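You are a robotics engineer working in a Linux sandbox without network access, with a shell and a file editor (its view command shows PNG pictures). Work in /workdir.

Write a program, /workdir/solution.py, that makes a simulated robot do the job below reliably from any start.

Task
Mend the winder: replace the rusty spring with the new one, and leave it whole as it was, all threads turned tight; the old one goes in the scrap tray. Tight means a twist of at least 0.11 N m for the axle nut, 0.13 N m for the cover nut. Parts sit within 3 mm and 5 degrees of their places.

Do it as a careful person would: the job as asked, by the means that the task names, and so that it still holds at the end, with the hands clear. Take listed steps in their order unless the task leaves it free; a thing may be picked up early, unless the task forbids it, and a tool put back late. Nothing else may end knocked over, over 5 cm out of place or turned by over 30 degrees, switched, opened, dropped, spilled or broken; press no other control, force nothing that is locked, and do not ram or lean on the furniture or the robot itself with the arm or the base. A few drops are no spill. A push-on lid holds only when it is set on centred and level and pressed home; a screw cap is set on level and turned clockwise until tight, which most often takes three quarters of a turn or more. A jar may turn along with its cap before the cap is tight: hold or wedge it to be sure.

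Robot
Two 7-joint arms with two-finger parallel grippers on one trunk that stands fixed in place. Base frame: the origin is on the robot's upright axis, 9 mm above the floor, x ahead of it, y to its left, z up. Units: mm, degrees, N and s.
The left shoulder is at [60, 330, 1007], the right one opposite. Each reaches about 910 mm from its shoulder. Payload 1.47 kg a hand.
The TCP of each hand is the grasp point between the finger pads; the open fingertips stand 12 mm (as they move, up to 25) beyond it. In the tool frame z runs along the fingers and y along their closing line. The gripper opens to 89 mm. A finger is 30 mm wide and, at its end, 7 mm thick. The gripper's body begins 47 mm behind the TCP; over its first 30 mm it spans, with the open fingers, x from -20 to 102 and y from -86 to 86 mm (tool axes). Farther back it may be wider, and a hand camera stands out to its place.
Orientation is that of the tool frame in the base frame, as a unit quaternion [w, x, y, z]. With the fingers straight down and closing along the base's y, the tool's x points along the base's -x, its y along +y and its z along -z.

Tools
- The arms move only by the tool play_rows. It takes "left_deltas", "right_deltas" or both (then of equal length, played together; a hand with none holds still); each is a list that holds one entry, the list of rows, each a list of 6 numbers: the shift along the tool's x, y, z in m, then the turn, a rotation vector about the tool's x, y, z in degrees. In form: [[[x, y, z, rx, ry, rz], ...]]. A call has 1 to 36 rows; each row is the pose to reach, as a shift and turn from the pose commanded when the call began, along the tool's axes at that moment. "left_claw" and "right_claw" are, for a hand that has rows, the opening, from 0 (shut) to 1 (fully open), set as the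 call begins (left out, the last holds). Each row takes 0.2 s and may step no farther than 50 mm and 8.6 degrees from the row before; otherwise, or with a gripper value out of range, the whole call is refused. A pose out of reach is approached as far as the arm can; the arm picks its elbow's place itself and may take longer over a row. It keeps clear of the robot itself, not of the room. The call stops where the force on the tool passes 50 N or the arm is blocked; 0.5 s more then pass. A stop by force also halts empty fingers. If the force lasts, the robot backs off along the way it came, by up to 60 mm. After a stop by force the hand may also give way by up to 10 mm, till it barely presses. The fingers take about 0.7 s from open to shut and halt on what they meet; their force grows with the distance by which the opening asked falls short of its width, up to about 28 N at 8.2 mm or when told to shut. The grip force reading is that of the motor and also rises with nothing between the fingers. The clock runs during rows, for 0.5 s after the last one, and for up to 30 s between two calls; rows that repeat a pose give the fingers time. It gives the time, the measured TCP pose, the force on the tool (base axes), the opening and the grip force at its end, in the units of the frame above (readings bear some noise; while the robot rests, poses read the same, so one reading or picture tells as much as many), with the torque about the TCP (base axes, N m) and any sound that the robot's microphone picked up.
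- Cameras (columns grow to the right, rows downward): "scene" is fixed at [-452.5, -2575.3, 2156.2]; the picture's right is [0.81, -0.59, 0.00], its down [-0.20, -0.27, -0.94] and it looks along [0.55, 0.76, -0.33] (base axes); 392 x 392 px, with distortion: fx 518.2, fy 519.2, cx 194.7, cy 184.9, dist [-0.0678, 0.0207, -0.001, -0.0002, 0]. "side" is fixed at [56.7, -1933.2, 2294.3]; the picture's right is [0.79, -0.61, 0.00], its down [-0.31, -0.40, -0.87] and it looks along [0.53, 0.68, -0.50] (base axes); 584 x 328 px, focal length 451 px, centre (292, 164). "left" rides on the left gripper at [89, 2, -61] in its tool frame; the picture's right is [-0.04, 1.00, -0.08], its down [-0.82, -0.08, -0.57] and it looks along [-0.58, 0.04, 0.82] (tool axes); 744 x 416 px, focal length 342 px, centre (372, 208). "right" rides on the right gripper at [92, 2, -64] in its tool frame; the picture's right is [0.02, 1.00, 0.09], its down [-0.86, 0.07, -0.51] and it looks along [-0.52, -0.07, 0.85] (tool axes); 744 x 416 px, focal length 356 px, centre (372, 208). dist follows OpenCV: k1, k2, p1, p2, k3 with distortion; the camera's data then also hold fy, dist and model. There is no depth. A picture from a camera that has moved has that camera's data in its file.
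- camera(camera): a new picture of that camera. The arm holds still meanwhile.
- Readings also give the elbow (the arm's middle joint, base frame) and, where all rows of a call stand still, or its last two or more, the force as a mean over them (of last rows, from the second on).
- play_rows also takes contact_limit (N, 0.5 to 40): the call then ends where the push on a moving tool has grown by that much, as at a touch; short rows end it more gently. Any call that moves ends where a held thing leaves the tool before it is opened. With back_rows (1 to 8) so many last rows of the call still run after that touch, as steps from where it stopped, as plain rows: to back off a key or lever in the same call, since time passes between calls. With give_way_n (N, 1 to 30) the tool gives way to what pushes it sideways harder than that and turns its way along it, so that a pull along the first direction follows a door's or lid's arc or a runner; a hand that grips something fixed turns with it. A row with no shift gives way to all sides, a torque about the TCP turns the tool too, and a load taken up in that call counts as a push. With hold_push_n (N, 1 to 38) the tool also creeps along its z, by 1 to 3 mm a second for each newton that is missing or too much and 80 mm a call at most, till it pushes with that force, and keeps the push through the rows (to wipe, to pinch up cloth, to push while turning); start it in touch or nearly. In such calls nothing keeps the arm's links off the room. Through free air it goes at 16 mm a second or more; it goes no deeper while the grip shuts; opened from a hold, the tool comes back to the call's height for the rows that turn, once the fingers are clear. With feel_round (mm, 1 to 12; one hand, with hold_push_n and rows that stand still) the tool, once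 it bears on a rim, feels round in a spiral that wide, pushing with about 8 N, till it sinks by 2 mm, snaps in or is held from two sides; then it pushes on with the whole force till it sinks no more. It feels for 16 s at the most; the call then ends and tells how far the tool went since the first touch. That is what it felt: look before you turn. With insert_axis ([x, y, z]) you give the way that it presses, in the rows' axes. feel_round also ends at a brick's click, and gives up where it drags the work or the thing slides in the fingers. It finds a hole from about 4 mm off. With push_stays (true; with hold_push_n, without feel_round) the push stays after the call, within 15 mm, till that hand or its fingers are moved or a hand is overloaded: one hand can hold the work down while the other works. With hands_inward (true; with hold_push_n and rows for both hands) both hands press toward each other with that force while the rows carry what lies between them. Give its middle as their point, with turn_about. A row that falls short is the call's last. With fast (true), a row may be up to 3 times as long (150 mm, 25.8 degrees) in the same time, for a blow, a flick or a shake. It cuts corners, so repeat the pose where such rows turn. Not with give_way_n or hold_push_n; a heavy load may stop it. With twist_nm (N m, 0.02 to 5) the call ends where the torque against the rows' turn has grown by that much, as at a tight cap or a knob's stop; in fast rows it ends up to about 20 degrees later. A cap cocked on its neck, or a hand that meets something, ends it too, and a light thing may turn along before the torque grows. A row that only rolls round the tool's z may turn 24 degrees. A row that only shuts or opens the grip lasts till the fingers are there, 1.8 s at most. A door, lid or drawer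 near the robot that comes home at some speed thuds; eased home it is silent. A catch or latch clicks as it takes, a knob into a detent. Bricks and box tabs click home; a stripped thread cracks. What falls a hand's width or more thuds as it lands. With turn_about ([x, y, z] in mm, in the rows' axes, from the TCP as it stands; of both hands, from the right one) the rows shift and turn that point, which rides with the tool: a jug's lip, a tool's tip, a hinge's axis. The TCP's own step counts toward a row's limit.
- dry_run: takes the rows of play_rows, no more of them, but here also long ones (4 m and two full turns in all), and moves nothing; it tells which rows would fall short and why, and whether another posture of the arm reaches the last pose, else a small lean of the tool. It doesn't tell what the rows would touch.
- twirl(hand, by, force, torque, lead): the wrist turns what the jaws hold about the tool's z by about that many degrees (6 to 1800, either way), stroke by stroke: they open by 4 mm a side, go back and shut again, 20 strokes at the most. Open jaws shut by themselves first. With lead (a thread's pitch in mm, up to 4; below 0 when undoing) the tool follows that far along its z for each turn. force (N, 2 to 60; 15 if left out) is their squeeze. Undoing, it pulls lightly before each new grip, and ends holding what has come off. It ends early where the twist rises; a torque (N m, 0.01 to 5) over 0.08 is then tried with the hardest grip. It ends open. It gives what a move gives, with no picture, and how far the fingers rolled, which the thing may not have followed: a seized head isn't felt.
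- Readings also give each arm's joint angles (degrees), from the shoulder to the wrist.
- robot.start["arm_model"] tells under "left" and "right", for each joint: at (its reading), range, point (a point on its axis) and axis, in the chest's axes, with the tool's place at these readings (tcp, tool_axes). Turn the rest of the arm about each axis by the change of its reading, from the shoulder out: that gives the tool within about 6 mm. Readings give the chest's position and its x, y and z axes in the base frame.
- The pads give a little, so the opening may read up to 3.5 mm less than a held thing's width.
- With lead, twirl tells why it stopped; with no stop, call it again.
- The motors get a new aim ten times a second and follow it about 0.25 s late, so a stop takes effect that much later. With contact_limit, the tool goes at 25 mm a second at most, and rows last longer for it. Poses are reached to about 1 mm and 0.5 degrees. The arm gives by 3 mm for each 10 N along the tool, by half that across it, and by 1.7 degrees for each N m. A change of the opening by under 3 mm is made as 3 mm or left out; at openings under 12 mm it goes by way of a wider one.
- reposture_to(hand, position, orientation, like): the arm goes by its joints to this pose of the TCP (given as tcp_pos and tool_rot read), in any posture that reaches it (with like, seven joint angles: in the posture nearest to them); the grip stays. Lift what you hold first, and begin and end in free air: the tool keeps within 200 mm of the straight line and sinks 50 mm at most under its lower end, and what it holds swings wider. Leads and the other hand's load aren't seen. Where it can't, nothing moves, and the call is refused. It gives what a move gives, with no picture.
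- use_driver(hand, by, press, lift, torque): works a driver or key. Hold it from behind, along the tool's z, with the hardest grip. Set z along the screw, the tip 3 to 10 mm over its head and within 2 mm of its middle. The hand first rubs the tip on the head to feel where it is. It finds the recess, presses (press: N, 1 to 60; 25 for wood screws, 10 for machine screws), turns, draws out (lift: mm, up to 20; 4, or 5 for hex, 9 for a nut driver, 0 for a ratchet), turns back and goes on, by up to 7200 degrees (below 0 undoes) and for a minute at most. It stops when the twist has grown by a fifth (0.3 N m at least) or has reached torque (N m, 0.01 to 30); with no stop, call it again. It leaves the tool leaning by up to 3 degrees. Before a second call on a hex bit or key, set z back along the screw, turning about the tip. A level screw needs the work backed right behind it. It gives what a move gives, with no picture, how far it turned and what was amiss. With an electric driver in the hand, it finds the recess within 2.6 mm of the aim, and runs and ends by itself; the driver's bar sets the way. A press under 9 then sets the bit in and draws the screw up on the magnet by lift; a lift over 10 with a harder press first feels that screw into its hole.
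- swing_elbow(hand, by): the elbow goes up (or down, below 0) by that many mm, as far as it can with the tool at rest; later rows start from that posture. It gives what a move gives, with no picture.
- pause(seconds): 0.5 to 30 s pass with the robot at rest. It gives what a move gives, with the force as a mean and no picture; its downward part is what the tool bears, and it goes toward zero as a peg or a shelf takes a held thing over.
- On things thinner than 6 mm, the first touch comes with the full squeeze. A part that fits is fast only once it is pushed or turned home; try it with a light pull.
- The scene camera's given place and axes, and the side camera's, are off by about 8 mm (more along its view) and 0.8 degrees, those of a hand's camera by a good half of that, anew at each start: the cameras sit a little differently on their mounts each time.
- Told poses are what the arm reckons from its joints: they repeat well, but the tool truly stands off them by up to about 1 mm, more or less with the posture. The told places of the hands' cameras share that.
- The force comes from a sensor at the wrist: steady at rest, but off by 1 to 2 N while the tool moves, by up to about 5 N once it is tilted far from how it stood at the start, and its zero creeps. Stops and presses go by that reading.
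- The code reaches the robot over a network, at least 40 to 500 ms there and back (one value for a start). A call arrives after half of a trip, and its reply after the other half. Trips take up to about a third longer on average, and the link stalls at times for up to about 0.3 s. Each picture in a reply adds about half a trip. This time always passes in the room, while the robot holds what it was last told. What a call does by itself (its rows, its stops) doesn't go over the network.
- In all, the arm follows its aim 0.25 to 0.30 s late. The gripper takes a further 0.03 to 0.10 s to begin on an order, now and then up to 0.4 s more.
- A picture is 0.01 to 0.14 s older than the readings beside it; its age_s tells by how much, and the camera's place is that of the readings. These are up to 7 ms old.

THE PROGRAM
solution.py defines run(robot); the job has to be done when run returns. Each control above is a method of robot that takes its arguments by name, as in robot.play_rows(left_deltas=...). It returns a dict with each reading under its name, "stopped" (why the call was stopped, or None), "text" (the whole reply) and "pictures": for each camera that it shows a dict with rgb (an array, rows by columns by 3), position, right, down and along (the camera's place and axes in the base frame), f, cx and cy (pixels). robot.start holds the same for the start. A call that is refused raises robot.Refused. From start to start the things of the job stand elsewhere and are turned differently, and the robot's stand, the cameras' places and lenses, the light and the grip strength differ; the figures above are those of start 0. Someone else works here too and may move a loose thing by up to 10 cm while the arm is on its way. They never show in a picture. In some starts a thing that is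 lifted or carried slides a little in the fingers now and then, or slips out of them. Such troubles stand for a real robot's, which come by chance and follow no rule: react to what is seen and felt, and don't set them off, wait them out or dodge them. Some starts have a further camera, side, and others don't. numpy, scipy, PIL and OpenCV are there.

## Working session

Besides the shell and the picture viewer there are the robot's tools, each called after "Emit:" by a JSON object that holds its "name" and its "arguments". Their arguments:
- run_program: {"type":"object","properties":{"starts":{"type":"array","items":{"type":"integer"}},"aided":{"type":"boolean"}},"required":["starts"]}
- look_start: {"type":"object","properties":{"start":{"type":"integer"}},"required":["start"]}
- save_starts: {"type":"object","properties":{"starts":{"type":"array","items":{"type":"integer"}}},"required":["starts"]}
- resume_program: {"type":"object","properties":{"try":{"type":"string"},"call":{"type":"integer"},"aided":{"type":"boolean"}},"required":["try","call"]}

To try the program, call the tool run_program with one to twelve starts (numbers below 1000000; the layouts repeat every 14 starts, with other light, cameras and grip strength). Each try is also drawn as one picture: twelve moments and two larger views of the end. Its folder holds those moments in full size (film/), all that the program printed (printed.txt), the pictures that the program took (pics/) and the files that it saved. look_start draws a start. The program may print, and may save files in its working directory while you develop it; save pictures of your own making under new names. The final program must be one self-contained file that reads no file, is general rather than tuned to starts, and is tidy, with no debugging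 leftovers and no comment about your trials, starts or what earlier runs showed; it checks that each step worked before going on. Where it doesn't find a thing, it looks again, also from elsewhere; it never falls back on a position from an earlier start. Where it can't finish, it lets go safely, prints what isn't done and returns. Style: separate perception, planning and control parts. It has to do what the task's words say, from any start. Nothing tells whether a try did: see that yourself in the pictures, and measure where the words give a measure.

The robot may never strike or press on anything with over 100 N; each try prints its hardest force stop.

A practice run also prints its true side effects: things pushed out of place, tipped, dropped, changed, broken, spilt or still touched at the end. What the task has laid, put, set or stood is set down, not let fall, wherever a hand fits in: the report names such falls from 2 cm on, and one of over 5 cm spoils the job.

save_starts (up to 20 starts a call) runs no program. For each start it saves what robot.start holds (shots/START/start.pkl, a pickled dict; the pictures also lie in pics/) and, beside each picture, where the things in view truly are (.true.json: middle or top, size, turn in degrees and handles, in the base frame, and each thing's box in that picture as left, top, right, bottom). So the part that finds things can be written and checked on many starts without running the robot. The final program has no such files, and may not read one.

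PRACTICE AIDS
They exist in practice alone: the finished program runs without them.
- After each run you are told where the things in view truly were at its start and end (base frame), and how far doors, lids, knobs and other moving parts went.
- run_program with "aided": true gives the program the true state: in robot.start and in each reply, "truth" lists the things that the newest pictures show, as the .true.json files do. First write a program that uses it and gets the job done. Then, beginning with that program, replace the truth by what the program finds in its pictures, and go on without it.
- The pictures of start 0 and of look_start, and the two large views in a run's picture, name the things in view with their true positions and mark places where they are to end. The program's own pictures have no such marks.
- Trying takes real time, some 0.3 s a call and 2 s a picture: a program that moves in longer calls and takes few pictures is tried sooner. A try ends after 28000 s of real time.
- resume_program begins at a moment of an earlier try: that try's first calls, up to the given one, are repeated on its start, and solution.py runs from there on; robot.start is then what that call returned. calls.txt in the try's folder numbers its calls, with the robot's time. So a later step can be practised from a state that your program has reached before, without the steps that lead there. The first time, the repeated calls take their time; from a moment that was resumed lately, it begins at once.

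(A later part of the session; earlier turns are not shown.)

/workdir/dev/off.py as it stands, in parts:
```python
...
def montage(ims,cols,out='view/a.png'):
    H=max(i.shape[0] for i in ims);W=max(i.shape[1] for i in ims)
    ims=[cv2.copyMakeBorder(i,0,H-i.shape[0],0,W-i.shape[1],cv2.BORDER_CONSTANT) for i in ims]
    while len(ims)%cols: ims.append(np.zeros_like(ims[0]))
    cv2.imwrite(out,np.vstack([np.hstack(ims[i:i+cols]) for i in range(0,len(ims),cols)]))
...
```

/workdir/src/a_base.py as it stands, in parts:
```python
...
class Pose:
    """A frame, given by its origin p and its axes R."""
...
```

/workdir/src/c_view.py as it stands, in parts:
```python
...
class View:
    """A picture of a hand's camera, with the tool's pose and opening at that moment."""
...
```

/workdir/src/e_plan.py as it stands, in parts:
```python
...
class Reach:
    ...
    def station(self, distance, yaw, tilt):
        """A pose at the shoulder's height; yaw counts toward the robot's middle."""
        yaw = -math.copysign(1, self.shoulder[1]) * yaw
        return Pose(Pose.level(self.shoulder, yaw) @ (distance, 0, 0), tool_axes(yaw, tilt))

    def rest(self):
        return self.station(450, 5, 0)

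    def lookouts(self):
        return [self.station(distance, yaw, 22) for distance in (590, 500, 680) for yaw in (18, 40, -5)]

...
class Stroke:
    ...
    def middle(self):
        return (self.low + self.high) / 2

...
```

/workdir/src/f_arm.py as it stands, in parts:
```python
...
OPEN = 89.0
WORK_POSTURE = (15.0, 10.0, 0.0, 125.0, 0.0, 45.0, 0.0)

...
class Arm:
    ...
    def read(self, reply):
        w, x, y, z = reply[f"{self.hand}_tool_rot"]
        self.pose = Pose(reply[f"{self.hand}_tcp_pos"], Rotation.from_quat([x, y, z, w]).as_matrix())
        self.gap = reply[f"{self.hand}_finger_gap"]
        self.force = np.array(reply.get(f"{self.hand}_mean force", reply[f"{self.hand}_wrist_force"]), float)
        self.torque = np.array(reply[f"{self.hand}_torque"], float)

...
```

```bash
    def close_on(self, arm, part):
        """Grips a part without dragging at it; returns the force that the free hand read."""
        arm.grip(None)
        free_force = arm.force
        arm.grip(0)
        if not arm.holds(part.kind):
            raise Mishap(f"the fingers missed the {part.kind.name}")
        arm.relieve(free_force)
        return free_force

    def take(self, arm, part):
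        """Notes that the part is in the hand; the fingers have centred it between them."""
        hold = arm.pose.inverse() @ part.pose
        arm.part, arm.hold = part, Pose(hold.p * (1, 0, 1), hold.R)

    def pick(self, arm, part, yaw, tilt):
        seated = self.is_seated(part)
        self.straddle(arm, part, yaw, tilt)
        self.close_on(arm, part)
        self.take(arm, part)
        gripped_at = arm.aim.p[2]
        if arm.slide(gripped_at + (part.kind.entry + 2 if seated else 10), gentle=0):
            if arm.holds(part.kind):
                arm.slide(gripped_at, limit=8)
            arm.part = None
            raise Mishap(f"the {part.kind.name} did not come up")
        if part is self.cover:
            self.closed = False

    def square_yaw(self, pose):
        """The tool's yaw that closes the fingers along a thing's length."""
        return wrapped(pose.yaw + 90, 180)

    def pick_loose(self, part, arms, least_tilt=0):
        """Picks a loose part up with whichever of the arms takes it best; returns that arm."""
        options = []
        for arm in arms:
            liked = self.square_yaw(part.pose if part is self.cover else self.winder)
            options += [(cost + 12 * (arm is not self.main), yaw, tilt, arm) for cost, yaw, tilt
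                        in plan_grips(arm.reach, self.board, part.kind, part.pose.p, liked, least_tilt)[:1]]
        if not options:
            raise Failure(f"the {part.kind.name} is out of reach")
        _, yaw, tilt, arm = min(options, key=lambda option: option[0])
        self.pick(arm, part, yaw, tilt)
        return arm

    def carry_pose(self, arm, foot, yaw):
        return carrying(arm.aim, arm.aim @ arm.hold, foot, yaw)

    def lay_down(self, arm, foot, yaw):
        """Stands the held part on a point and lets go once it is borne."""
        goal = self.carry_pose(arm, foot, yaw)
        self.go(arm, goal.at_height(self.clear_height(arm)))
        touched = arm.slide(goal.p[2] - 5, limit=2.5, gentle=9)
        if not arm.holds(arm.part.kind):
            arm.part.pose = Pose(foot)
            raise Mishap(f"the {arm.part.kind.name} slipped out")
        if not touched or arm.pose.p[2] > goal.p[2] + 9:
            self.board.bare[apart(self.board.points, foot) < arm.part.kind.width / 2] = False
            raise Mishap(f"the {arm.part.kind.name} found no footing")
        self.release(arm, (arm.pose @ arm.hold).at_height(foot[2]))

    def release(self, arm, pose):
        part, arm.part = arm.part, None
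        part.pose = pose
        arm.grip(part.kind.width + 2 * FINGER_ROOM)
        arm.move(arm.aim.at_height(self.clear_height(arm)))

    def park(self, arm):
        """Lays the held part on a free spot, from which the main arm can take it upright."""
        part = arm.part
        later = [other.kind for other in [*self.stack, self.old] if other is not part and self.is_seated(other)]
        toward = self.tray.p if part is self.old and self.tray is not None else arm.aim.p
        foot = plan_spot(self.board, self.main.reach, part.kind, later, (arm.aim @ arm.hold).yaw, toward)
        if foot is None:
            raise Mishap(f"there is no room for the {part.kind.name}")
        foot[2] = self.winder.p[2]
        self.lay_down(arm, foot, arm.aim.yaw if arm.aim.lean < 8 else arm.reach.bearing(foot))

    # ---- taking apart

    def remove(self, part):
        self.find(part)
        if not self.is_seated(part):
            if apart(part.pose.p, self.winder @ (MIDDLE, 0, 0)) > 110 + part.kind.width / 2:
                return
            arm = self.pick_loose(part, self.arms)
        elif part.kind.thread:
            arm = self.unscrew(part)
        else:
            arm, yaw = self.main, self.square_yaw(self.winder)
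            self.pick(arm, part, yaw, self.seat_tilt(part))
        self.park(arm)

    def stroke(self, nut):
        stroke = plan_stroke(self.main.reach, nut.kind, self.seat(nut).p)
        if stroke is None:
            raise Failure(f"the {nut.kind.name} is out of reach")
        return stroke

    def seat_tilt(self, part):
        """The tilt with which the main arm holds a part at its seat."""
        if part.kind.thread:
            return self.stroke(part).tilt
        tilt = self.main.reach.least_tilt(part.kind, self.seat(part).p, self.square_yaw(self.winder))
        if tilt is None:
            raise Failure("the winder is out of reach")
        return tilt

    def unscrew(self, nut):
        """Turns a nut off its thread, stroke by stroke, and lifts it clear."""
        arm, kind, thread, stroke = self.main, nut.kind, nut.kind.thread, self.stroke(nut)
        self.straddle(arm, nut, stroke.middle, stroke.tilt)
        axis, loose = nut.pose.p, kind.width + 7.5
        to_rise = max(0.0, self.seat(nut).p[2] + thread.length - nut.pose.p[2])
        arm.swing(axis, -stroke.angle / 2)
        for count in itertools.count(1):
            turns = count * stroke.angle / 360
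            rise = min(to_rise, thread.pitch * stroke.angle / 360)
            arm.swing(axis, stroke.angle, rise, gap=0)
            if not arm.holds(kind):
                raise Mishap(f"the fingers lost the {kind.name}")
            to_rise -= rise
            arm.swing(axis, -stroke.angle, gap=loose)
            if turns > thread.turns + 0.3 and self.draw_off(arm, nut, axis):
                arm.swing(axis, stroke.middle - arm.aim.yaw, pace=12)
                return arm
            if turns > thread.turns + 3:
                arm.swing(axis, stroke.angle / 2)
                raise Mishap(f"the {kind.name} does not come off")

    def draw_off(self, arm, nut, axis):
        """Lifts an undone nut with a light pull while turning on; gives it back if it still holds."""
        start = arm.aim
        free_force = self.close_on(arm, nut)
        nut.pose = self.seat(nut).raised(nut.kind.thread.length)
        self.take(arm, nut)
        for angle, rise in ((20, 0.5), (10, 1.5), (10, 2), (10, 3)):
            arm.swing(axis, angle, rise, pace=8)
            if arm.force[2] < free_force[2] - 1.6:
                arm.part = None
                arm.move(arm.aim.at_height(start.p[2]))
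                arm.swing(axis, start.yaw - arm.aim.yaw, gap=nut.kind.width + 7.5)
                arm.move(start)
                return False
        return True

    # ---- the old spring

    def scrap(self):
        """Lays the rusty spring in the tray, and sees that it lies there."""
        self.find_tray()
        arm = min(self.arms, key=lambda one: apart(self.tray.p, one.reach.shoulder))
        if not self.in_tray():
            self.find(self.old)
        if not self.in_tray():
            tilt = arm.reach.least_tilt(RUSTY_SPRING, self.tray.p, self.tray_yaw(arm))
            if tilt is None:
                raise Failure("the scrap tray is out of reach")
            self.pick_loose(self.old, [arm], tilt)
            self.go(arm, self.carry_pose(arm, self.tray.p + UP * 60, self.tray_yaw(arm)))
            tray = spot_tray(self.check_hold(arm).without_fingers(), self.tray.p[2])
            if tray is None:
                raise Mishap("the tray is no longer where it was")
            self.tray = tray
            self.lay_down(arm, tray @ (0, 0, TRAY_FLOOR), self.tray_yaw(arm))
        if spot(self.find_tray(), RUSTY_SPRING, self.tray @ (0, 0, TRAY_FLOOR), 28) is None:
            self.old.pose = None
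            raise Mishap("the rusty spring is not to be seen in the tray")

    def in_tray(self):
        return self.old.pose is not None and apart(self.old.pose.p, self.tray.p) < 28

    def tray_yaw(self, arm):
        bearing = arm.reach.bearing(self.tray.p)
        return bearing + wrapped(self.tray.yaw - bearing, 90)

    # ---- building up

    def install(self, part):
        self.find(part)
        if not self.is_seated(part):
            self.fetch(part)
            self.put_on(part)
        elif part.kind.thread:
            stroke = self.stroke(part)
            self.straddle(self.main, part, stroke.middle, stroke.tilt)
        if part.kind.thread:
            self.screw(part)
        self.find(part)
        if not self.is_seated(part) or part.pose.p[2] > self.seat(part).p[2] + 2:
            raise Mishap(f"the {part.kind.name} is not home")
        if part is self.cover:
            self.closed = True

    def fetch(self, part):
        """Gets a loose part into the main hand as it is needed at its seat, by way of the board if need be."""
        tilt = self.seat_tilt(part)
        direct = plan_grips(self.main.reach, self.board, part.kind, part.pose.p, 0, tilt)
        if not direct or direct[0][2] != tilt:
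            self.park(self.pick_loose(part, self.arms))
            self.find(part)
        self.pick_loose(part, [self.main], tilt)

    def over_seat(self, arm, height):
        """The tool's pose that holds its part so high over that part's seat."""
        part, seat = arm.part, self.seat(arm.part)
        if part is self.cover:
            return seat.raised(height) @ arm.hold.inverse()
        yaw = self.stroke(part).middle if part.kind.thread else self.square_yaw(self.winder)
        return self.carry_pose(arm, seat.p + UP * height, yaw)

    def put_on(self, part):
        """Lowers the held part over its pin: a nut to the start of its thread, others right home."""
        arm, kind = self.main, part.kind
        depth = kind.thread.length if kind.thread else 0.0
        self.go(arm, self.over_seat(arm, max(kind.entry + 10, 57 - part.seat[2])))
        view = self.check_hold(arm)
        if part is not self.cover:
            self.check_winder(view)
        arm.trim(self.over_seat(arm, kind.entry + 3))
        bottom = self.over_seat(arm, depth).p[2]
        for _ in range(4):
            if kind.thread:
                arm.feel_for_hole()
            else:
                arm.slide(bottom - 3, gentle=6)
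            if not arm.holds(kind):
                part.pose = self.seat(part)
                raise Mishap(f"the {kind.name} slipped out")
            if arm.pose.p[2] < bottom + (1.5 if kind.thread else 2.5):
                break
            if not kind.thread:
                arm.feel_for_hole()
        else:
            raise Mishap(f"the {kind.name} does not go on")
        if kind.thread:
            part.pose, arm.part = self.seat(part).raised(depth), None
        else:
            self.release(arm, self.seat(part))

    def screw(self, nut):
        """Turns a nut, which the fingers are round, down its thread and tight."""
        arm, kind, thread, stroke = self.main, nut.kind, nut.kind.thread, self.stroke(nut)
        axis, loose = nut.pose.p, kind.width + 7.5
        to_sink = nut.pose.p[2] - self.seat(nut).p[2]
        arm.grip(loose)
        arm.trim(grasp(kind, nut.pose.p, stroke.middle, stroke.tilt))
        for _ in range(math.ceil((thread.turns + 3) * 360 / stroke.angle)):
            arm.swing(axis, stroke.high - arm.aim.yaw, gap=loose)
            free_twist = arm.twist(axis)
            near_home = to_sink < thread.pitch * (stroke.angle / 360 + 0.5)
            angle = min(stroke.angle, 240) if near_home else stroke.angle
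            sink = min(to_sink, thread.pitch * angle / 360)
            to_sink -= sink
            stopped = arm.swing(axis, -angle, -sink, gap=0, pace=7 if near_home else 22, twist_nm=0.09)
            if not arm.holds(kind):
                break
            if (stopped or arm.twist(axis) - free_twist > 0.08) and self.tighten(arm, axis, thread, free_twist):
                arm.grip(loose)
                arm.swing(axis, stroke.middle - arm.aim.yaw, gap=loose)
                nut.pose = self.seat(nut)
                return
        arm.swing(axis, stroke.middle - arm.aim.yaw, gap=loose)
        raise Mishap(f"the {kind.name} does not come tight")

    def tighten(self, arm, axis, thread, free_twist):
        """Turns on in small steps; tells whether the nut then bears the full twist."""
        for count in range(10):
            twist = arm.twist(axis) - free_twist
            if twist >= thread.torque:
                return True
            if twist < 0.04 and count >= 3:
                break
            arm.play([arm.aim.swung(-3, axis)] * 3)
        return False


def run(robot):
    left_undone = Job(robot).mend()
    if left_undone:
        print("Not done: " + "; ".join(left_undone) + ".")
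    else:
        print("The winder is mended and the rusty spring is in the scrap tray.")
E
cat > dev/harness.py <<'E'


# ---------------- dev harness (not part of the final program) ----------------
import pickle as _pk, sys as _sys, traceback as _tb, time as _time
_log=open('log.txt','w'); _S=dict(n=0,pic=0,t=0,truth=None,job=None)
np.set_printoptions(precision=1,suppress=True,linewidth=220)
_print=print
def _L(*a): _print(*a,file=_log,flush=True)
def print(*a): _print('[t%.0f c%d]'%(_S['t'],_S['n']),*a); _L('!!',*a)
def _who():
    f=_sys._getframe(2); names=[]
    while f:
        if f.f_code.co_name not in ('run','mend','attempt','play','<genexpr>','<listcomp>','_run','w','travel','_look','call'): names.append(f.f_code.co_name)
        if f.f_code.co_name=='run': break
        f=f.f_back
    return '<'.join(names[:3])
class _Robot:
    def __init__(s,r): s.r=r; s.start=r.start; s.Refused=r.Refused
    def __getattr__(s,name):
        def call(**k):
            _S['n']+=1
            try: r=getattr(s.r,name)(**k)
            except Exception as e: _L(_S['n'],name,'EXC',e); raise
            if name=='camera': _S['truth']=r.get('truth'); _S['picture']=r['pictures'][k['camera']]; return r
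            h=k.get('hand') or ('left' if 'left_deltas' in k else 'right'); _S['t']=r['t']
            w,x,y,z=r[h+'_tool_rot']; P=Pose(r[h+'_tcp_pos'],Rotation.from_quat([x,y,z,w]).as_matrix())
            ex=' | '.join(l for l in r['text'].split('\n') if l and not l.startswith(('right_','chest','left_','t:','stopped in','left joints','right joints','head pan','stops so far')))
            _L(_S['n'],'t%.0f'%r['t'],h[0].upper(),_who(),P.p,'y%.1f l%.1f'%(P.yaw,P.lean),'g%.1f'%r[h+'_finger_gap'],'F',np.array(r.get(h+'_mean force',r[h+'_wrist_force'])),'Tz%.2f'%r[h+'_torque'][2],
               'J',[round(v) for v in r[h+'_joint angles']],('STOP '+r['stopped'][-60:]) if r['stopped'] else '',ex[:230])
            return r
        return call
_NAMES={'reel':'strap reel','cover':'winder cover'}
def _true(name,near):
    best=None
    for t in _S['truth'] or []:
        if t['name']==_NAMES.get(name,name):
            T=Pose.level([*t['centre'][:2],t['centre'][2]-t['size'][2]/2 if t['tilt']==0 else t['foot_top_z'][0]],t['yaw'])
            if name in('cover','winder housing'): T=T@Pose((-22,0,0))
            if best is None or apart(T.p,near)<apart(best[0].p,near): best=(T,t['tilt'])
    return best
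def _err(tag,name,pose,near=None):
    t=_true(name,pose.p if pose is not None else near if near is not None else (0,0))
    _L('   =',tag,name,None if pose is None else '%s y%.1f l%.1f'%(pose.p,pose.yaw,pose.lean),'' if t is None else ('true %s y%.0f tilt %s'%(t[0].p,t[0].yaw,t[1])+('' if pose is None else ' ERR %s'%(pose.p-t[0].p))))
_look0=Arm.look
def _look(s):
    v=_look0(s); _S['pic']+=1; p=dict(_S['picture']); p['jpg']=cv2.imencode('.jpg',p.pop('rgb'),[cv2.IMWRITE_JPEG_QUALITY,97,cv2.IMWRITE_JPEG_SAMPLING_FACTOR,cv2.IMWRITE_JPEG_SAMPLING_FACTOR_444])[1]
    j=_S['job']; who=_who()
    _pk.dump(dict(pic=p,tool=(v.tool.p,v.tool.R),gap=v.gap,mount=s.mount,truth=_S['truth'],who=who,step=_S.get('step'),hand=s.hand,call=_S['n'],part=s.part and s.part.kind.name,hold=s.hold and (s.hold.p,s.hold.R),winder=j.winder and (j.winder.p,j.winder.R)),open('v%03d.pkl'%_S['pic'],'wb'))
    hs=[t for t in _S['truth'] or [] if t['name']=='winder housing']
    _L(_S['n'],'PIC v%03d'%_S['pic'],who,*[('housing',t['centre'],t['yaw'],t['tilt']) for t in hs]); return v
Arm.look=_look
def _wrap(name,rep):
    f=globals()[name]
    def w(*a,**k):
        r=f(*a,**k); rep(r,*a); return r
    globals()[name]=w
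_wrap('spot',lambda r,v,k,near,span,*a:_err('spot%d z%.0f'%(span,near[2]),k.name,r,near))
_wrap('measure',lambda r,v,k,g,*a:_err('measure',k.name,r,g.p))
_wrap('measure_held',lambda r,v,k,e:(_err('held',k.name,r,e.p),_err('  expected',k.name,e)))
_wrap('measure_winder',lambda r,*a:_err('winder','winder housing',r))
_wrap('spot_tray',lambda r,*a:_err('tray','scrap tray',r))
_wrap('mount_from_fingers',lambda r,*a:_L('   mount',None if r is None else r.round(2).tolist()))
_wrap('mount_from_cover',lambda r,*a:(_L('   mount',r[0].round(2).tolist(),'support %.2f'%r[1].support),_err('calib','cover',r[1].pose)))
_wrap('plan_spot',lambda r,*a:_L('   spot',a[2].name,r))
_att0=Job.attempt
def _att(s,name,*a):
    _S['job']=s; _S['step']=name; _L('##',name,'call',_S['n'],'t',_S['t'],'cpu %.0f'%_time.process_time()); return _att0(s,name,*a)
Job.attempt=_att
_run=run
def run(robot):
    try: _run(_Robot(robot))
    except Exception: _L(_tb.format_exc()); _print(_tb.format_exc()[-600:])
E
cat > dev/build.sh <<'E'
cd /workdir
if [ "$1" = final ]; then cat src/*.py > solution.py; else cat src/*.py dev/harness.py $1 > solution.py; fi
python -c "import ast;ast.parse(open('solution.py').read())"; wc -l solution.py
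E
sh dev/build.sh; python -m pyflakes solution.py 2>/dev/null | head; cat > /tmp/t5.py <<'E'
exec(open('/workdir/dev/off.py').read())
r=Reach(np.array([60,330,1007.]))
for d in (650,706,715,740,764,780,800): print(d,plan_stroke(r,COVER_NUT,np.array([60+d,330,784.])),r.least_tilt(COVER,np.array([60+d,330,761.]),15),r.least_tilt(NEW_SPRING,np.array([60+d,330,745.]),30))
st=pickle.load(open('shots/0/start.pkl','rb'))
Rot=Rotation; exec(open('dev/kin.py').read())
for h in('left','right'):
    c=Chain(st,h); r=Reach(np.array([60,330*(1 if h=='left' else -1),1007.]))
    for g in (r.rest(),r.lookouts()[0]): print(g.p,c.ik(g.p,g.R,np.array(WORK_POSTURE)))
E
python /tmp/t5.py
```

```text
1430 solution.py
650 Stroke(tilt=0, low=-150, high=150) 0 0
706 Stroke(tilt=0, low=-150, high=150) 0 0
715 Stroke(tilt=15, low=-70.0, high=70.0) 15 15
740 Stroke(tilt=15, low=-60.0, high=60.0) 15 15
764 Stroke(tilt=25, low=-55.0, high=55.0) 15 15
780 Stroke(tilt=35, low=-55.0, high=55.0) 20 20
800 Stroke(tilt=45, low=-55.0, high=55.0) 25 25
[ 508.29  290.78 1007.  ] (array([ 10.07,  -5.1 ,  -4.91, 115.96,  -0.47,  69.12,   0.34]), np.float64(0.003138394954157874))
[ 621.12  147.68 1007.  ] (array([ 16.57,   6.67,   1.46, 110.01,  -0.25,  41.33,   0.13]), np.float64(0.0013963337935671127))
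[ 508.29 -290.78 1007.  ] (array([ 10.09,  -5.07,  -4.89, 115.94,  -0.46,  69.12,   0.39]), np.float64(0.0031404577590904434))
[ 621.12 -147.68 1007.  ] (array([ 16.6 ,   6.72,   1.47, 109.96,  -0.27,  41.33,   0.19]), np.float64(0.0014080777517057885))
```

```bash
cd /workdir; python - <<'E'
s=open('src/e_plan.py').read()
s=s.replace('''"""A pose at the shoulder's height; yaw counts toward the robot's middle."""''','''"""A pose just under the shoulder's height; yaw counts toward the robot's middle."""''').replace("@ (distance, 0, 0), tool_axes","@ (distance, 0, -30), tool_axes").replace("self.station(450, 5, 0)","self.station(560, 0, 0)").replace("(590, 500, 680)","(620, 540, 700)")
open('src/e_plan.py','w').write(s)
s=open('src/f_arm.py').read()
s=s.replace("(15.0, 10.0, 0.0, 125.0, 0.0, 45.0, 0.0)","(0.0, 15.0, 0.0, 95.0, 0.0, 68.0, 0.0)")
open('src/f_arm.py','w').write(s)
E
python /tmp/t5.py | tail -4; sh dev/build.sh; wc -l src/*
```

```text
[620. 330. 977.] (array([-0.02, 17.05, -0.01, 93.53, -0.  , 69.42, -0.04]), np.float64(0.0006036090455080127))
[649.66 138.41 977.  ] (array([ 10.37,  13.93,   8.23, 105.75,  -3.16,  38.48,   2.06]), np.float64(0.005578315768541951))
[ 620. -330.  977.] (array([ 0.01, 17.08,  0.  , 93.51,  0.  , 69.41,  0.01]), np.float64(0.0006104045819696976))
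[ 649.66 -138.41  977.  ] (array([ 10.4 ,  13.98,   8.23, 105.7 ,  -3.19,  38.49,   2.12]), np.float64(0.005572837042896699))
1430 solution.py
   91 src/a_base.py
  113 src/b_shapes.py
  142 src/c_view.py
  197 src/d_find.py
  159 src/e_plan.py
  128 src/f_arm.py
  528 src/g_job.py
 1358 total
```

Emit:
{"name": "run_program", "arguments": {"starts": [0,3,8,13], "aided": true}}

```text
start 0: the program ran to its end; ended at 153 s after 82 calls; force stops 0; side effects: none; picture: runs/011_start0/film.png
truly, at the start (base frame, mm): new spring middle [815.0, -34.0, 742.0], turned -58.0 degrees; winder cover middle [734.0, 125.0, 773.0], turned -88.0 degrees; cover nut middle [691.0, 186.0, 781.0], turned -88.0 degrees; cover nut middle [776.0, 64.0, 781.0], turned 180.0 degrees; winder scrap top [733.0, -119.0, 740.0], turned 111.0 degrees; winder work board middle [694.0, 124.0, 733.0], turned -88.0 degrees; winder housing middle [734.0, 125.0, 761.0], turned -88.0 degrees; scrap tray middle [733.0, -119.0, 748.0], turned 111.0 degrees
truly, at the end (base frame, mm): new spring middle [815.0, -34.0, 742.0], turned -58.0 degrees; winder cover middle [733.0, 126.0, 773.0], turned -88.0 degrees; cover nut middle [776.0, 65.0, 781.0], turned 180.0 degrees; winder scrap top [733.0, -119.0, 740.0], turned 111.0 degrees; winder work board middle [694.0, 125.0, 733.0], turned -88.0 degrees; winder housing middle [733.0, 126.0, 761.0], turned -88.0 degrees; scrap tray middle [733.0, -119.0, 748.0], turned 111.0 degrees
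[t128 c61] While trying to take off the cover nut: the winder is not where it was.
[t132 c65] While trying to take off the cover nut: the winder is not where it was.
[t136 c69] While trying to take off the cover nut: the winder is not where it was.
[t141 c73] While trying to take off the cover nut: the winder is not where it was.
[t145 c77] While trying to take off the cover nut: the winder is not where it was.
[t149 c81] While trying to take off the cover nut: the winder is not where it was.
[t149 c81] Stopping: could not take off the cover nut.
[t153 c82] Not done: take off the cover nut; take off the cover; take off the axle nut; take off the reel; take off the rusty spring; lay the rusty spring in the scrap tray; fit the new spring; fit the reel; fit the axle nut; fit the cover; fit the cover nut; fit the cover nut.

start 3: the program ran to its end; ended at 154 s after 95 calls; force stops 0; side effects: none; picture: runs/011_start3/film.png
truly, at the start (base frame, mm): new spring middle [640.0, 1.0, 759.0], turned 97.0 degrees; winder cover middle [736.0, 146.0, 791.0], turned -92.0 degrees; cover nut middle [697.0, 209.0, 799.0], turned 32.0 degrees; winder scrap top [819.0, -114.0, 757.0], turned 152.0 degrees; winder work board middle [696.0, 147.0, 750.0], turned -92.0 degrees; winder housing middle [736.0, 145.0, 778.0], turned -92.0 degrees; scrap tray middle [819.0, -114.0, 765.0], turned 152.0 degrees
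truly, at the end (base frame, mm): new spring middle [640.0, 1.0, 759.0], turned 97.0 degrees; winder cover middle [736.0, 145.0, 791.0], turned -92.0 degrees; cover nut middle [635.0, 78.0, 759.0], turned 123.0 degrees; cover nut middle [774.0, 82.0, 799.0], turned 166.0 degrees; winder scrap top [819.0, -114.0, 757.0], turned 152.0 degrees; winder work board middle [696.0, 147.0, 750.0], turned -92.0 degrees; winder housing middle [736.0, 145.0, 778.0], turned -92.0 degrees; scrap tray middle [819.0, -114.0, 765.0], turned 152.0 degrees
[t103 c52] While trying to take off the cover nut: the winder is not where it was.
[t107 c56] While trying to take off the cover nut: the winder is not where it was.
[t110 c60] While trying to take off the cover nut: the winder is not where it was.
[t122 c70] While trying to take off the cover nut: the cover nut did not come up.
[t135 c82] While trying to take off the cover nut: the fingers missed the cover nut.
[t148 c92] While trying to take off the cover nut: the fingers missed the cover nut.
[t150 c94] Stopping: could not take off the cover nut.
[t154 c95] Not done: take off the cover nut; take off the cover; take off the axle nut; take off the reel; take off the rusty spring; lay the rusty spring in the scrap tray; fit the new spring; fit the reel; fit the axle nut; fit the cover; fit the cover nut; fit the cover nut.

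start 8: the program ran to its end; ended at 147 s after 73 calls; force stops 0; side effects: none; picture: runs/011_start8/film.png
truly, at the start (base frame, mm): new spring middle [766.0, 14.0, 748.0], turned 176.0 degrees; winder cover middle [736.0, 135.0, 780.0], turned -94.0 degrees; cover nut middle [699.0, 200.0, 788.0], turned -58.0 degrees; cover nut middle [773.0, 71.0, 788.0], turned -92.0 degrees; winder scrap top [685.0, -117.0, 746.0], turned 164.0 degrees; winder work board middle [696.0, 138.0, 739.0], turned -94.0 degrees; scrap tray middle [685.0, -117.0, 754.0], turned 164.0 degrees; winder housing middle [736.0, 135.0, 767.0], turned -94.0 degrees
truly, at the end (base frame, mm): new spring middle [766.0, 14.0, 748.0], turned 176.0 degrees; winder cover middle [736.0, 135.0, 780.0], turned -94.0 degrees; cover nut middle [753.0, 256.0, 748.0], turned 29.0 degrees; cover nut middle [773.0, 71.0, 788.0], turned -92.0 degrees; winder scrap top [685.0, -117.0, 746.0], turned 164.0 degrees; winder work board middle [696.0, 138.0, 739.0], turned -94.0 degrees; scrap tray middle [685.0, -117.0, 754.0], turned 164.0 degrees; winder housing middle [736.0, 135.0, 767.0], turned -94.0 degrees
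[t118 c52] While trying to take off the cover nut: the winder is not where it was.
[t123 c56] While trying to take off the cover nut: the winder is not where it was.
[t128 c60] While trying to take off the cover nut: the winder is not where it was.
[t133 c64] While trying to take off the cover nut: the winder is not where it was.
[t138 c68] While trying to take off the cover nut: the winder is not where it was.
[t143 c72] While trying to take off the cover nut: the winder is not where it was.
[t143 c72] Stopping: could not take off the cover nut.
[t147 c73] Not done: take off the cover nut; take off the cover; take off the axle nut; take off the reel; take off the rusty spring; lay the rusty spring in the scrap tray; fit the new spring; fit the reel; fit the axle nut; fit the cover; fit the cover nut; fit the cover nut.

start 13: the program ran to its end; ended at 127 s after 73 calls; force stops 0; side effects: none; picture: runs/011_start13/film.png
truly, at the start (base frame, mm): new spring middle [662.0, -58.0, 746.0], turned 169.0 degrees; winder cover middle [715.0, 73.0, 778.0], turned -93.0 degrees; cover nut middle [677.0, 137.0, 786.0], turned -109.0 degrees; cover nut middle [753.0, 9.0, 787.0], turned -128.0 degrees; winder scrap top [713.0, -182.0, 744.0], turned 50.0 degrees; winder work board middle [675.0, 75.0, 737.0], turned -93.0 degrees; scrap tray middle [713.0, -182.0, 752.0], turned 50.0 degrees; winder housing middle [715.0, 73.0, 765.0], turned -93.0 degrees
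truly, at the end (base frame, mm): new spring middle [662.0, -58.0, 746.0], turned 169.0 degrees; winder cover middle [714.0, 73.0, 778.0], turned -93.0 degrees; cover nut middle [622.0, 185.0, 746.0], turned -23.0 degrees; cover nut middle [753.0, 9.0, 787.0], turned -128.0 degrees; winder scrap top [713.0, -182.0, 744.0], turned 50.0 degrees; scrap tray middle [713.0, -182.0, 752.0], turned 50.0 degrees; winder work board middle [675.0, 75.0, 737.0], turned -93.0 degrees; winder housing middle [715.0, 73.0, 765.0], turned -93.0 degrees
[t105 c52] While trying to take off the cover nut: the winder is not where it was.
[t109 c56] While trying to take off the cover nut: the winder is not where it was.
[t112 c60] While trying to take off the cover nut: the winder is not where it was.
[t116 c64] While trying to take off the cover nut: the winder is not where it was.
[t119 c68] While trying to take off the cover nut: the winder is not where it was.
[t123 c72] While trying to take off the cover nut: the winder is not where it was.
[t123 c72] Stopping: could not take off the cover nut.
[t127 c73] Not done: take off the cover nut; take off the cover; take off the axle nut; take off the reel; take off the rusty spring; lay the rusty spring in the scrap tray; fit the new spring; fit the reel; fit the axle nut; fit the cover; fit the cover nut; fit the cover nut.
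```

```bash
cd /workdir; head -88 runs/011_start3/log.txt | cut -c1-200
```

```text
   mount [1.7, -7.66, -4.39, 0.35, 0.14, -0.19]
   mount [0.57, -1.41, 8.66, 0.27, 0.15, 0.52]
## find the winder call 0 t 0 cpu 0
1 t4 L unfold<survey<_att [619.9 330.1 976.4] y0.0 l0.2 g88.7 F [-0.1 -0.1 -0.2] Tz0.00 J [0, 17, 0, 93, 0, 70, 0]  
2 t8 R unfold<survey<_att [ 619.7 -330.   977.2] y0.1 l0.3 g88.7 F [ 0.2 -0.1 -0.2] Tz0.00 J [0, 17, 0, 93, 0, 70, 0]  
3 t10 L move<go<first_sight_of_cover [649.5 137.7 977.1] y-17.9 l22.2 g88.7 F [ 0.6  0.5 -0.5] Tz-0.05 J [10, 14, 8, 106, -3, 38, 2]  
4 PIC v001 first_sight_of_cover<survey<_att ('housing', [736.0, 145.0, 778.0], -92.0, 0)
5 t12 L move<go<view_of [721.3 146.4 921.7] y-60.5 l9.9 g88.7 F [0.  0.2 0. ] Tz0.00 J [4, 42, 15, 68, -3, 64, -45]  
6 PIC v002 view_of<survey<_att ('housing', [736.0, 145.0, 778.0], -92.0, 0)
7 t14 L move<go<view_of [734.2 131.3 920.5] y29.6 l10.0 g88.7 F [ 0.4  0.2 -0.7] Tz0.00 J [23, 46, -7, 60, -2, 68, 48]  
8 PIC v003 view_of<survey<_att ('housing', [736.0, 145.0, 778.0], -92.0, 0)
9 t16 L move<go<view_of [682.7 138.4 911. ] y-5.3 l30.4 g88.7 F [ 0.8  0.4 -0.2] Tz-0.03 J [22, 22, -5, 110, -15, 19, 25]  
10 PIC v004 view_of<survey<_att ('housing', [736.0, 145.0, 778.0], -92.0, 0)
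   mount [1.97, -7.2, -4.67, 0.62, 0.02, -0.17] support 0.95
   = calib cover [736.9 167.8 767.9] y-92.2 l0.0 true [736.8 168.  769.5] y-92 tilt 0 ERR [ 0.1 -0.2 -1.6]
11 t18 L move<go<view_of [ 644.9   14.7 1004. ] y-26.6 l20.0 g88.7 F [ 0.5  0.7 -0.4] Tz-0.05 J [22, 23, 8, 88, -6, 50, 5]  
12 PIC v005 view_of<survey<_att ('housing', [736.0, 145.0, 778.0], -92.0, 0)
   = spot360 z752 new spring [640.    0.9 751. ] y0.0 l0.0 true [640.   1. 753.] y97 tilt 0 ERR [ 0.  -0.1 -2. ]
   = tray scrap tray None true [ 819. -114.  753.] y152 tilt 0
13 t21 L move<go<view_of [ 651.9  287.9 1003.7] y-2.1 l20.0 g88.7 F [ 0.7  0.3 -0.6] Tz-0.02 J [6, 8, -2, 107, 0, 44, 2]  
14 PIC v006 view_of<survey<_att ('housing', [736.0, 145.0, 778.0], -92.0, 0)
   = tray scrap tray None true [ 819. -114.  753.] y152 tilt 0
## take off the cover nut call 14 t 21.1 cpu 1
15 t23 L move<go<view_of [667.  201.  933.7] y-10.8 l20.4 g88.7 F [ 0.3  0.5 -0.5] Tz-0.03 J [10, 18, 2, 107, -2, 35, 2]  
16 PIC v007 view_of<find<remove ('housing', [736.0, 145.0, 778.0], -92.0, 0)
   = spot12 z791 cover nut [698.1 208.4 795.9] y0.0 l0.0 true [697. 209. 793.] y32 tilt 0 ERR [ 1.1 -0.6  2.9]
17 t25 L move<go<straddle [698.4 208.7 853.5] y0.0 l0.4 g28.8 F [0.2 0.4 0.2] Tz0.00 J [11, 42, 0, 76, 0, 62, 11]  
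18 PIC v008 straddle<unscrew<remove ('housing', [736.0, 145.0, 778.0], -92.0, 0)
   = winder winder housing [736.3 167.7 751.3] y-92.2 l0.0 true [736.8 167.  753. ] y-92 tilt 0 ERR [-0.5  0.7 -1.7]
19 t26 L move<trim<straddle [697.  208.9 841.4] y0.0 l0.2 g28.8 F [0.2 0.  0.1] Tz0.00 J [11, 42, 0, 77, 0, 61, 11]  
20 t27 L move<trim<straddle [697.5 209.  840.8] y-0.0 l0.4 g28.8 F [0.  0.2 0.1] Tz0.00 J [11, 43, 0, 76, 0, 61, 10]  
21 t28 L move<trim<straddle [696.4 209.4 840.7] y0.0 l0.2 g28.8 F [0.  0.2 0.2] Tz0.00 J [11, 42, 0, 77, 0, 60, 11]  
22 t30 L slide<straddle<unscrew [696.8 209.5 822.3] y0.0 l0.2 g28.8 F [-0.1  0.2  0.3] Tz0.00 J [11, 44, 0, 78, 0, 58, 11]  
23 t32 L swing<unscrew<remove [696.2 209.5 823.1] y-150.3 l0.6 g28.8 F [ 0.5 -0.1  0.1] Tz0.00 J [-8, 46, 28, 78, -23, 60, -127]  
24 t35 L swing<unscrew<remove [696.4 209.7 823.6] y150.3 l0.1 g20.1 F [-0.8  0.4  3. ] Tz0.02 J [30, 47, -28, 78, 23, 61, 149]  
25 t39 L swing<unscrew<remove [697.  209.8 823. ] y-150.2 l0.2 g26.7 F [0.  0.3 0.4] Tz0.00 J [-9, 47, 28, 78, -23, 61, -127]  
26 t42 L swing<unscrew<remove [697.  209.5 823.5] y149.9 l0.2 g19.2 F [-0.4  0.2  2.8] Tz-0.01 J [30, 47, -27, 78, 22, 61, 149]  
27 t46 L swing<unscrew<remove [696.7 209.8 822.7] y-150.3 l0.4 g26.4 F [0. 0. 0.] Tz0.00 J [-9, 47, 28, 78, -24, 61, -127]  
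28 t49 L swing<unscrew<remove [696.7 209.5 823.3] y150.1 l0.1 g19.2 F [-1.   1.2  2. ] Tz0.01 J [29, 47, -27, 77, 22, 61, 149]  
29 t53 L swing<unscrew<remove [697.1 208.8 822.9] y-150.2 l0.3 g27.3 F [ 0.4 -0.1  0.2] Tz0.00 J [-9, 47, 28, 77, -24, 61, -127]  
30 t56 L swing<unscrew<remove [696.5 209.8 823.2] y150.2 l0.1 g20.1 F [-0.2  0.2  0. ] Tz0.00 J [29, 47, -27, 77, 22, 61, 149]  
31 t60 L swing<unscrew<remove [696.6 209.3 823.1] y-150.0 l0.2 g26.7 F [ 0.4 -0.2  0.2] Tz-0.01 J [-9, 47, 29, 78, -24, 61, -127]  
32 t63 L swing<unscrew<remove [696.6 209.5 823.9] y150.2 l0.1 g19.5 F [-0.1  0.3  2.7] Tz-0.02 J [29, 47, -27, 78, 22, 61, 149]  
33 t67 L swing<unscrew<remove [696.7 208.6 822.7] y-149.9 l0.3 g26.4 F [0.1 0.1 0.3] Tz0.00 J [-9, 47, 28, 78, -24, 61, -126]  
34 t70 L swing<unscrew<remove [697.  209.6 823.4] y150.2 l0.2 g18.9 F [0.  0.7 2.4] Tz0.00 J [29, 47, -27, 78, 22, 61, 149]  
35 t74 L swing<unscrew<remove [696.7 208.8 822.4] y-150.3 l0.4 g26.7 F [ 0.  -0.1 -0.2] Tz0.00 J [-9, 47, 29, 78, -24, 61, -127]  
36 t77 L swing<unscrew<remove [696.6 209.6 823.1] y150.0 l0.4 g20.1 F [ 0.3  0.3 -0.1] Tz-0.01 J [29, 46, -27, 78, 22, 60, 149]  
37 t80 L swing<unscrew<remove [697.1 209.4 823. ] y-150.2 l0.5 g26.7 F [ 0.3  0.2 -0.4] Tz0.00 J [-9, 47, 29, 78, -24, 61, -127]  
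38 t82 L grip<close_on<draw_off [696.6 209.4 822.7] y-149.9 l0.5 g26.7 F [0.2 0.2 0. ] Tz0.00 J [-9, 47, 28, 78, -24, 61, -126]  
39 t83 L grip<close_on<draw_off [696.6 209.4 822.7] y-149.9 l0.5 g19.5 F [0.2 0.2 0. ] Tz0.01 J [-9, 47, 29, 78, -24, 61, -126]  
40 t84 L swing<draw_off<unscrew [696.6 209.3 822.9] y-129.9 l0.3 g19.5 F [ 0.3  0.1 -0.3] Tz0.02 J [-6, 46, 25, 78, -21, 60, -108]  
41 t86 L swing<draw_off<unscrew [696.5 209.3 825. ] y-119.9 l0.4 g19.5 F [ 0.1  0.3 -0.2] Tz0.00 J [-5, 46, 23, 78, -19, 60, -99]  
42 t86 L swing<draw_off<unscrew [696.4 209.8 827.1] y-109.9 l0.4 g19.5 F [ 0.3  0.1 -0.1] Tz-0.01 J [-4, 45, 21, 78, -18, 60, -90]  
43 t88 L swing<draw_off<unscrew [696.3 209.5 829.6] y-100.1 l0.2 g19.5 F [ 0.3  0.2 -0.1] Tz-0.01 J [-3, 45, 20, 78, -16, 60, -81]  
44 t90 L swing<unscrew<remove [696.7 209.6 829.8] y0.1 l0.2 g19.5 F [ 0.4  0.  -0.3] Tz0.00 J [10, 43, 1, 78, -1, 59, 11]  
   spot cover nut [634.9  77.8 751.9]
45 t92 L move<go<lay_down [634.3  78.  841.5] y-0.1 l0.4 g19.5 F [0.5 0.5 0.1] Tz0.00 J [22, 38, 3, 84, -2, 58, 25]  
46 t97 L slide<lay_down<park [635.   78.1 778.8] y-0.1 l0.4 g19.5 F [0.6 0.2 0.2] Tz0.00 J [22, 43, 3, 86, -3, 51, 25] STOP ose now lies on the row's line, as far along as the tool got 
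47 t98 L grip<release<lay_down [634.9  78.1 778.8] y-0.1 l0.4 g28.5 F [0.3 0.1 0.1] Tz0.00 J [22, 43, 3, 86, -3, 51, 25]  
48 t100 L move<release<lay_down [634.8  78.3 844.4] y-0.1 l0.4 g28.5 F [0.4 0.2 0. ] Tz0.01 J [22, 38, 3, 84, -2, 58, 25]  
## take off the cover nut call 48 t 99.7 cpu 1
49 t102 L move<go<view_of [743.6  80.1 934. ] y-19.0 l20.0 g88.7 F [ 0.6  0.7 -0.5] Tz-0.05 J [16, 39, 6, 73, -5, 47, 4]  
50 PIC v009 view_of<find<remove ('housing', [735.0, 146.0, 778.0], -92.0, 0)
   = spot12 z791 cover nut [775.1  81.6 795.6] y0.0 l0.0 true [774.  82. 793.] y173 tilt 0 ERR [ 1.1 -0.4  2.6]
51 t103 L move<go<straddle [772.7  83.1 856.1] y-19.0 l20.1 g28.8 F [ 0.7  0.6 -0.2] Tz-0.04 J [16, 50, 5, 68, -6, 42, 3]  
52 PIC v010 straddle<unscrew<remove ('housing', [735.0, 146.0, 778.0], -92.0, 0)
   = winder winder housing None true [735.8 168.  753. ] y-92 tilt 0
!! While trying to take off the cover nut: the winder is not where it was.
53 t105 L move<go<view_of [744.   79.2 939.2] y-19.1 l20.2 g88.7 F [ 0.8  0.7 -0.8] Tz-0.05 J [16, 39, 6, 73, -5, 48, 4]  
54 PIC v011 view_of<find<remove ('housing', [735.0, 146.0, 778.0], -92.0, 0)
   = spot12 z796 cover nut [775.4  81.3 798.1] y0.0 l0.0 true [774.  82. 793.] y173 tilt 0 ERR [ 1.4 -0.7  5.1]
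55 t107 L move<go<straddle [772.2  82.9 858.2] y-19.1 l20.0 g28.5 F [ 0.8  0.5 -0.3] Tz-0.03 J [16, 50, 5, 67, -5, 42, 3]  
56 PIC v012 straddle<unscrew<remove ('housing', [735.0, 146.0, 778.0], -92.0, 0)
   = winder winder housing None true [735.8 168.  753. ] y-92 tilt 0
!! While trying to take off the cover nut: the winder is not where it was.
57 t108 L move<go<view_of [743.7  77.9 940.9] y-19.1 l20.1 g88.7 F [ 0.9  0.5 -0.6] Tz-0.05 J [16, 39, 6, 73, -5, 48, 4]  
58 PIC v013 view_of<find<remove ('housing', [735.0, 146.0, 778.0], -92.0, 0)
   = spot12 z798 cover nut [776.   81.2 799.1] y0.0 l0.0 true [774.  82. 793.] y173 tilt 0 ERR [ 2.  -0.8  6.1]
59 t110 L move<go<straddle [773.4  83.  859.6] y-19.1 l20.0 g28.8 F [ 0.6  0.7 -0.3] Tz-0.04 J [16, 50, 5, 67, -5, 43, 2]  
60 PIC v014 straddle<unscrew<remove ('housing', [735.0, 146.0, 778.0], -92.0, 0)
   = winder winder housing None true [735.8 168.  753. ] y-92 tilt 0
!! While trying to take off the cover nut: the winder is not where it was.
61 t112 L move<go<view_of [744.3  78.2 941.7] y-19.1 l20.1 g88.7 F [ 1.   0.5 -0.2] Tz-0.04 J [16, 39, 6, 72, -5, 48, 4]  
62 PIC v015 view_of<find<remove ('housing', [735.0, 146.0, 778.0], -92.0, 0)
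   = spot12 z799 cover nut [776.1  81.  800.3] y0.0 l0.0 true [774.  82. 793.] y173 tilt 0 ERR [ 2.1 -1.   7.3]
63 t114 L move<go<straddle [772.8  82.5 861. ] y-22.1 l15.0 g28.8 F [ 0.7  0.5 -0.2] Tz-0.03 J [16, 55, 6, 56, -5, 54, -1]  
64 PIC v016 straddle<pick<pick_loose ('housing', [735.0, 146.0, 778.0], -92.0, 0)
   = measure cover nut [778.4  80.3 799.9] y0.0 l0.0 true [774.  82. 793.] y173 tilt 0 ERR [ 4.4 -1.7  6.9]
```

```bash
cd /workdir; cat >> dev/off.py <<'E'
def load(f):
    d=pickle.load(open(f,'rb')); p=dict(d['pic']); p['rgb']=cv2.imdecode(p['jpg'],1)
    v=View(p,Pose(*d['tool']),d['gap'],np.zeros(6) if d['mount'] is None else d['mount']); v.truth=d['truth']; v.rgb=p['rgb']; v.d=d; v.name=f[5:-4]; return v
E
cat > dev/sv.py <<'E'
# usage: sv.py cols scale run_start:n,n,n ...
exec(open('/workdir/dev/off.py').read())
ims=[]
for a in sys.argv[3:]:
    r,ns=a.split(':'); r=r.replace('_','_start')
    for n in ns.split(','):
        v=load(f'runs/{r}/v{int(n):03d}.pkl'); s=float(sys.argv[2])
        im=cv2.resize(np.ascontiguousarray(v.rgb[::-1,::-1,::-1]),None,fx=s,fy=s,interpolation=cv2.INTER_AREA if s<1 else cv2.INTER_CUBIC)
        cv2.putText(im,v.name+' '+v.d['who'].split('<')[0],(3,14),0,.45,(0,255,255),1); ims.append(im)
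montage(ims,int(sys.argv[1]))
E
python dev/sv.py 3 0.7 011_3:2,3,4,5,6,8,9,10 011_8:10; grep -hE "calib|mount|= winder .* ERR|spot cover" runs/011_start{0,8,13}/log.txt | cut -c1-170; grep -B1 -A12 "draw_off" runs/011_start0/log.txt | grep -E "draw_off|slide" | cut -c1-130
```

```text
   mount [3.12, -3.5, 4.43, 0.18, 0.28, 0.1]
   mount [-2.32, 4.23, 8.57, 0.07, -0.0, -0.23]
   mount [2.65, -4.3, 4.67, -0.31, 0.49, 0.05] support 0.95
   = calib cover [733.9 147.3 751.8] y-88.3 l0.0 true [733.2 147.  751.5] y-88 tilt 0 ERR [0.6 0.3 0.3]
   = winder winder housing [733.6 147.9 735.3] y-88.3 l0.0 true [733.2 147.  736. ] y-88 tilt 0 ERR [ 0.3  0.9 -0.7]
   spot cover nut [631.9 237.3 735.8]
   mount [4.03, 2.8, 2.0, -0.03, -0.16, 0.11]
   mount [-2.02, -0.99, 5.72, -0.02, -0.17, -0.25]
   mount [4.85, 3.07, 1.97, 0.12, -0.55, 0.19] support 0.97
   = calib cover [737.2 156.2 757.7] y-93.9 l0.0 true [737.5 156.9 758.5] y-94 tilt 0 ERR [-0.3 -0.7 -0.8]
   = winder winder housing [736.3 155.9 741.2] y-93.9 l0.0 true [737.5 156.9 742. ] y-94 tilt 0 ERR [-1.2 -1.  -0.8]
   spot cover nut [752.2 255.2 741.7]
   mount [-1.04, 1.09, -2.97, 0.15, 0.04, -0.1]
   mount [-0.76, 2.08, -3.83, -0.16, -0.06, -0.02]
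   mount [-1.15, 1.66, -3.27, 0.5, 0.06, -0.11] support 0.96
   = calib cover [715.7  93.9 755.3] y-92.9 l0.0 true [716.2  95.  756.5] y-93 tilt 0 ERR [-0.5 -1.1 -1.2]
   = winder winder housing [715.4  93.9 739.1] y-92.9 l0.0 true [716.2  95.  740. ] y-93 tilt 0 ERR [-0.7 -1.1 -0.9]
   spot cover nut [622.7 183.9 739.3]
38 t87 L grip<close_on<draw_off [691.  186.6 806.3] y-149.7 l0.4 g26.7 F [-0.1 -0.1  0.1] Tz0.01 J [-7, 48, 29, 78, -25, 60, -124]
39 t89 L grip<close_on<draw_off [691.1 186.3 806.3] y-149.7 l0.4 g20.1 F [ 0.4 -0.5  0.1] Tz0.01 J [-7, 48, 29, 78, -25, 60, -124]
40 t91 L swing<draw_off<unscrew [691.2 186.4 806.4] y-130.1 l0.3 g20.1 F [ 0.5 -0.5 -0.2] Tz0.03 J [-5, 48, 25, 78, -22, 59, -106]
41 t92 L swing<draw_off<unscrew [691.2 186.4 806.6] y-120.0 l0.3 g20.1 F [ 4.7 -1.7 -4.2] Tz-0.01 J [-3, 47, 23, 78, -20, 59, -96]
42 t93 L move<draw_off<unscrew [691.3 186.3 806.6] y-120.0 l0.3 g20.1 F [ 0.6 -0.2  0. ] Tz0.01 J [-3, 47, 23, 78, -20, 59, -96]  
43 t94 L swing<draw_off<unscrew [690.6 186.5 807.4] y-150.2 l0.6 g26.7 F [ 0.  -0.7  0.3] Tz-0.01 J [-7, 48, 28, 78, -25, 60, -124
44 t96 L move<draw_off<unscrew [690.9 186.7 806.5] y-150.0 l0.5 g26.7 F [-0.1  0.   0.2] Tz0.01 J [-7, 48, 28, 78, -25, 60, -124] 
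47 t105 L grip<close_on<draw_off [690.7 186.9 806.3] y-149.9 l0.4 g26.7 F [-0.4 -0.1  0.2] Tz0.00 J [-7, 48, 29, 78, -25, 59, -124
48 t106 L grip<close_on<draw_off [690.8 186.8 806.3] y-149.9 l0.3 g18.9 F [-0.2 -0.3  0.2] Tz0.01 J [-7, 48, 29, 78, -25, 59, -124
49 t108 L swing<draw_off<unscrew [690.9 186.9 806.4] y-129.9 l0.4 g18.9 F [-0.4 -0.2  0.2] Tz0.01 J [-5, 48, 25, 78, -22, 59, -106
50 t109 L swing<draw_off<unscrew [691.  186.8 808.3] y-119.7 l0.2 g18.9 F [-0.1 -0.2  0.1] Tz0.01 J [-3, 47, 23, 78, -20, 59, -96]
51 t110 L swing<draw_off<unscrew [690.9 187.2 810.7] y-110.0 l0.3 g18.9 F [-0.3 -0.2  0. ] Tz0.00 J [-2, 46, 22, 78, -18, 59, -87]
52 t111 L swing<draw_off<unscrew [690.7 186.8 813.9] y-100.2 l0.1 g18.9 F [-0.3  0.  -0.3] Tz0.01 J [-1, 46, 20, 78, -17, 59, -78]
55 t120 L slide<lay_down<park [632.  237.9 763.1] y-0.1 l0.5 g18.9 F [-0.3 -0.1  0.4] Tz0.01 J [9, 37, 0, 101, 0, 43, 9] STOP ose 
```

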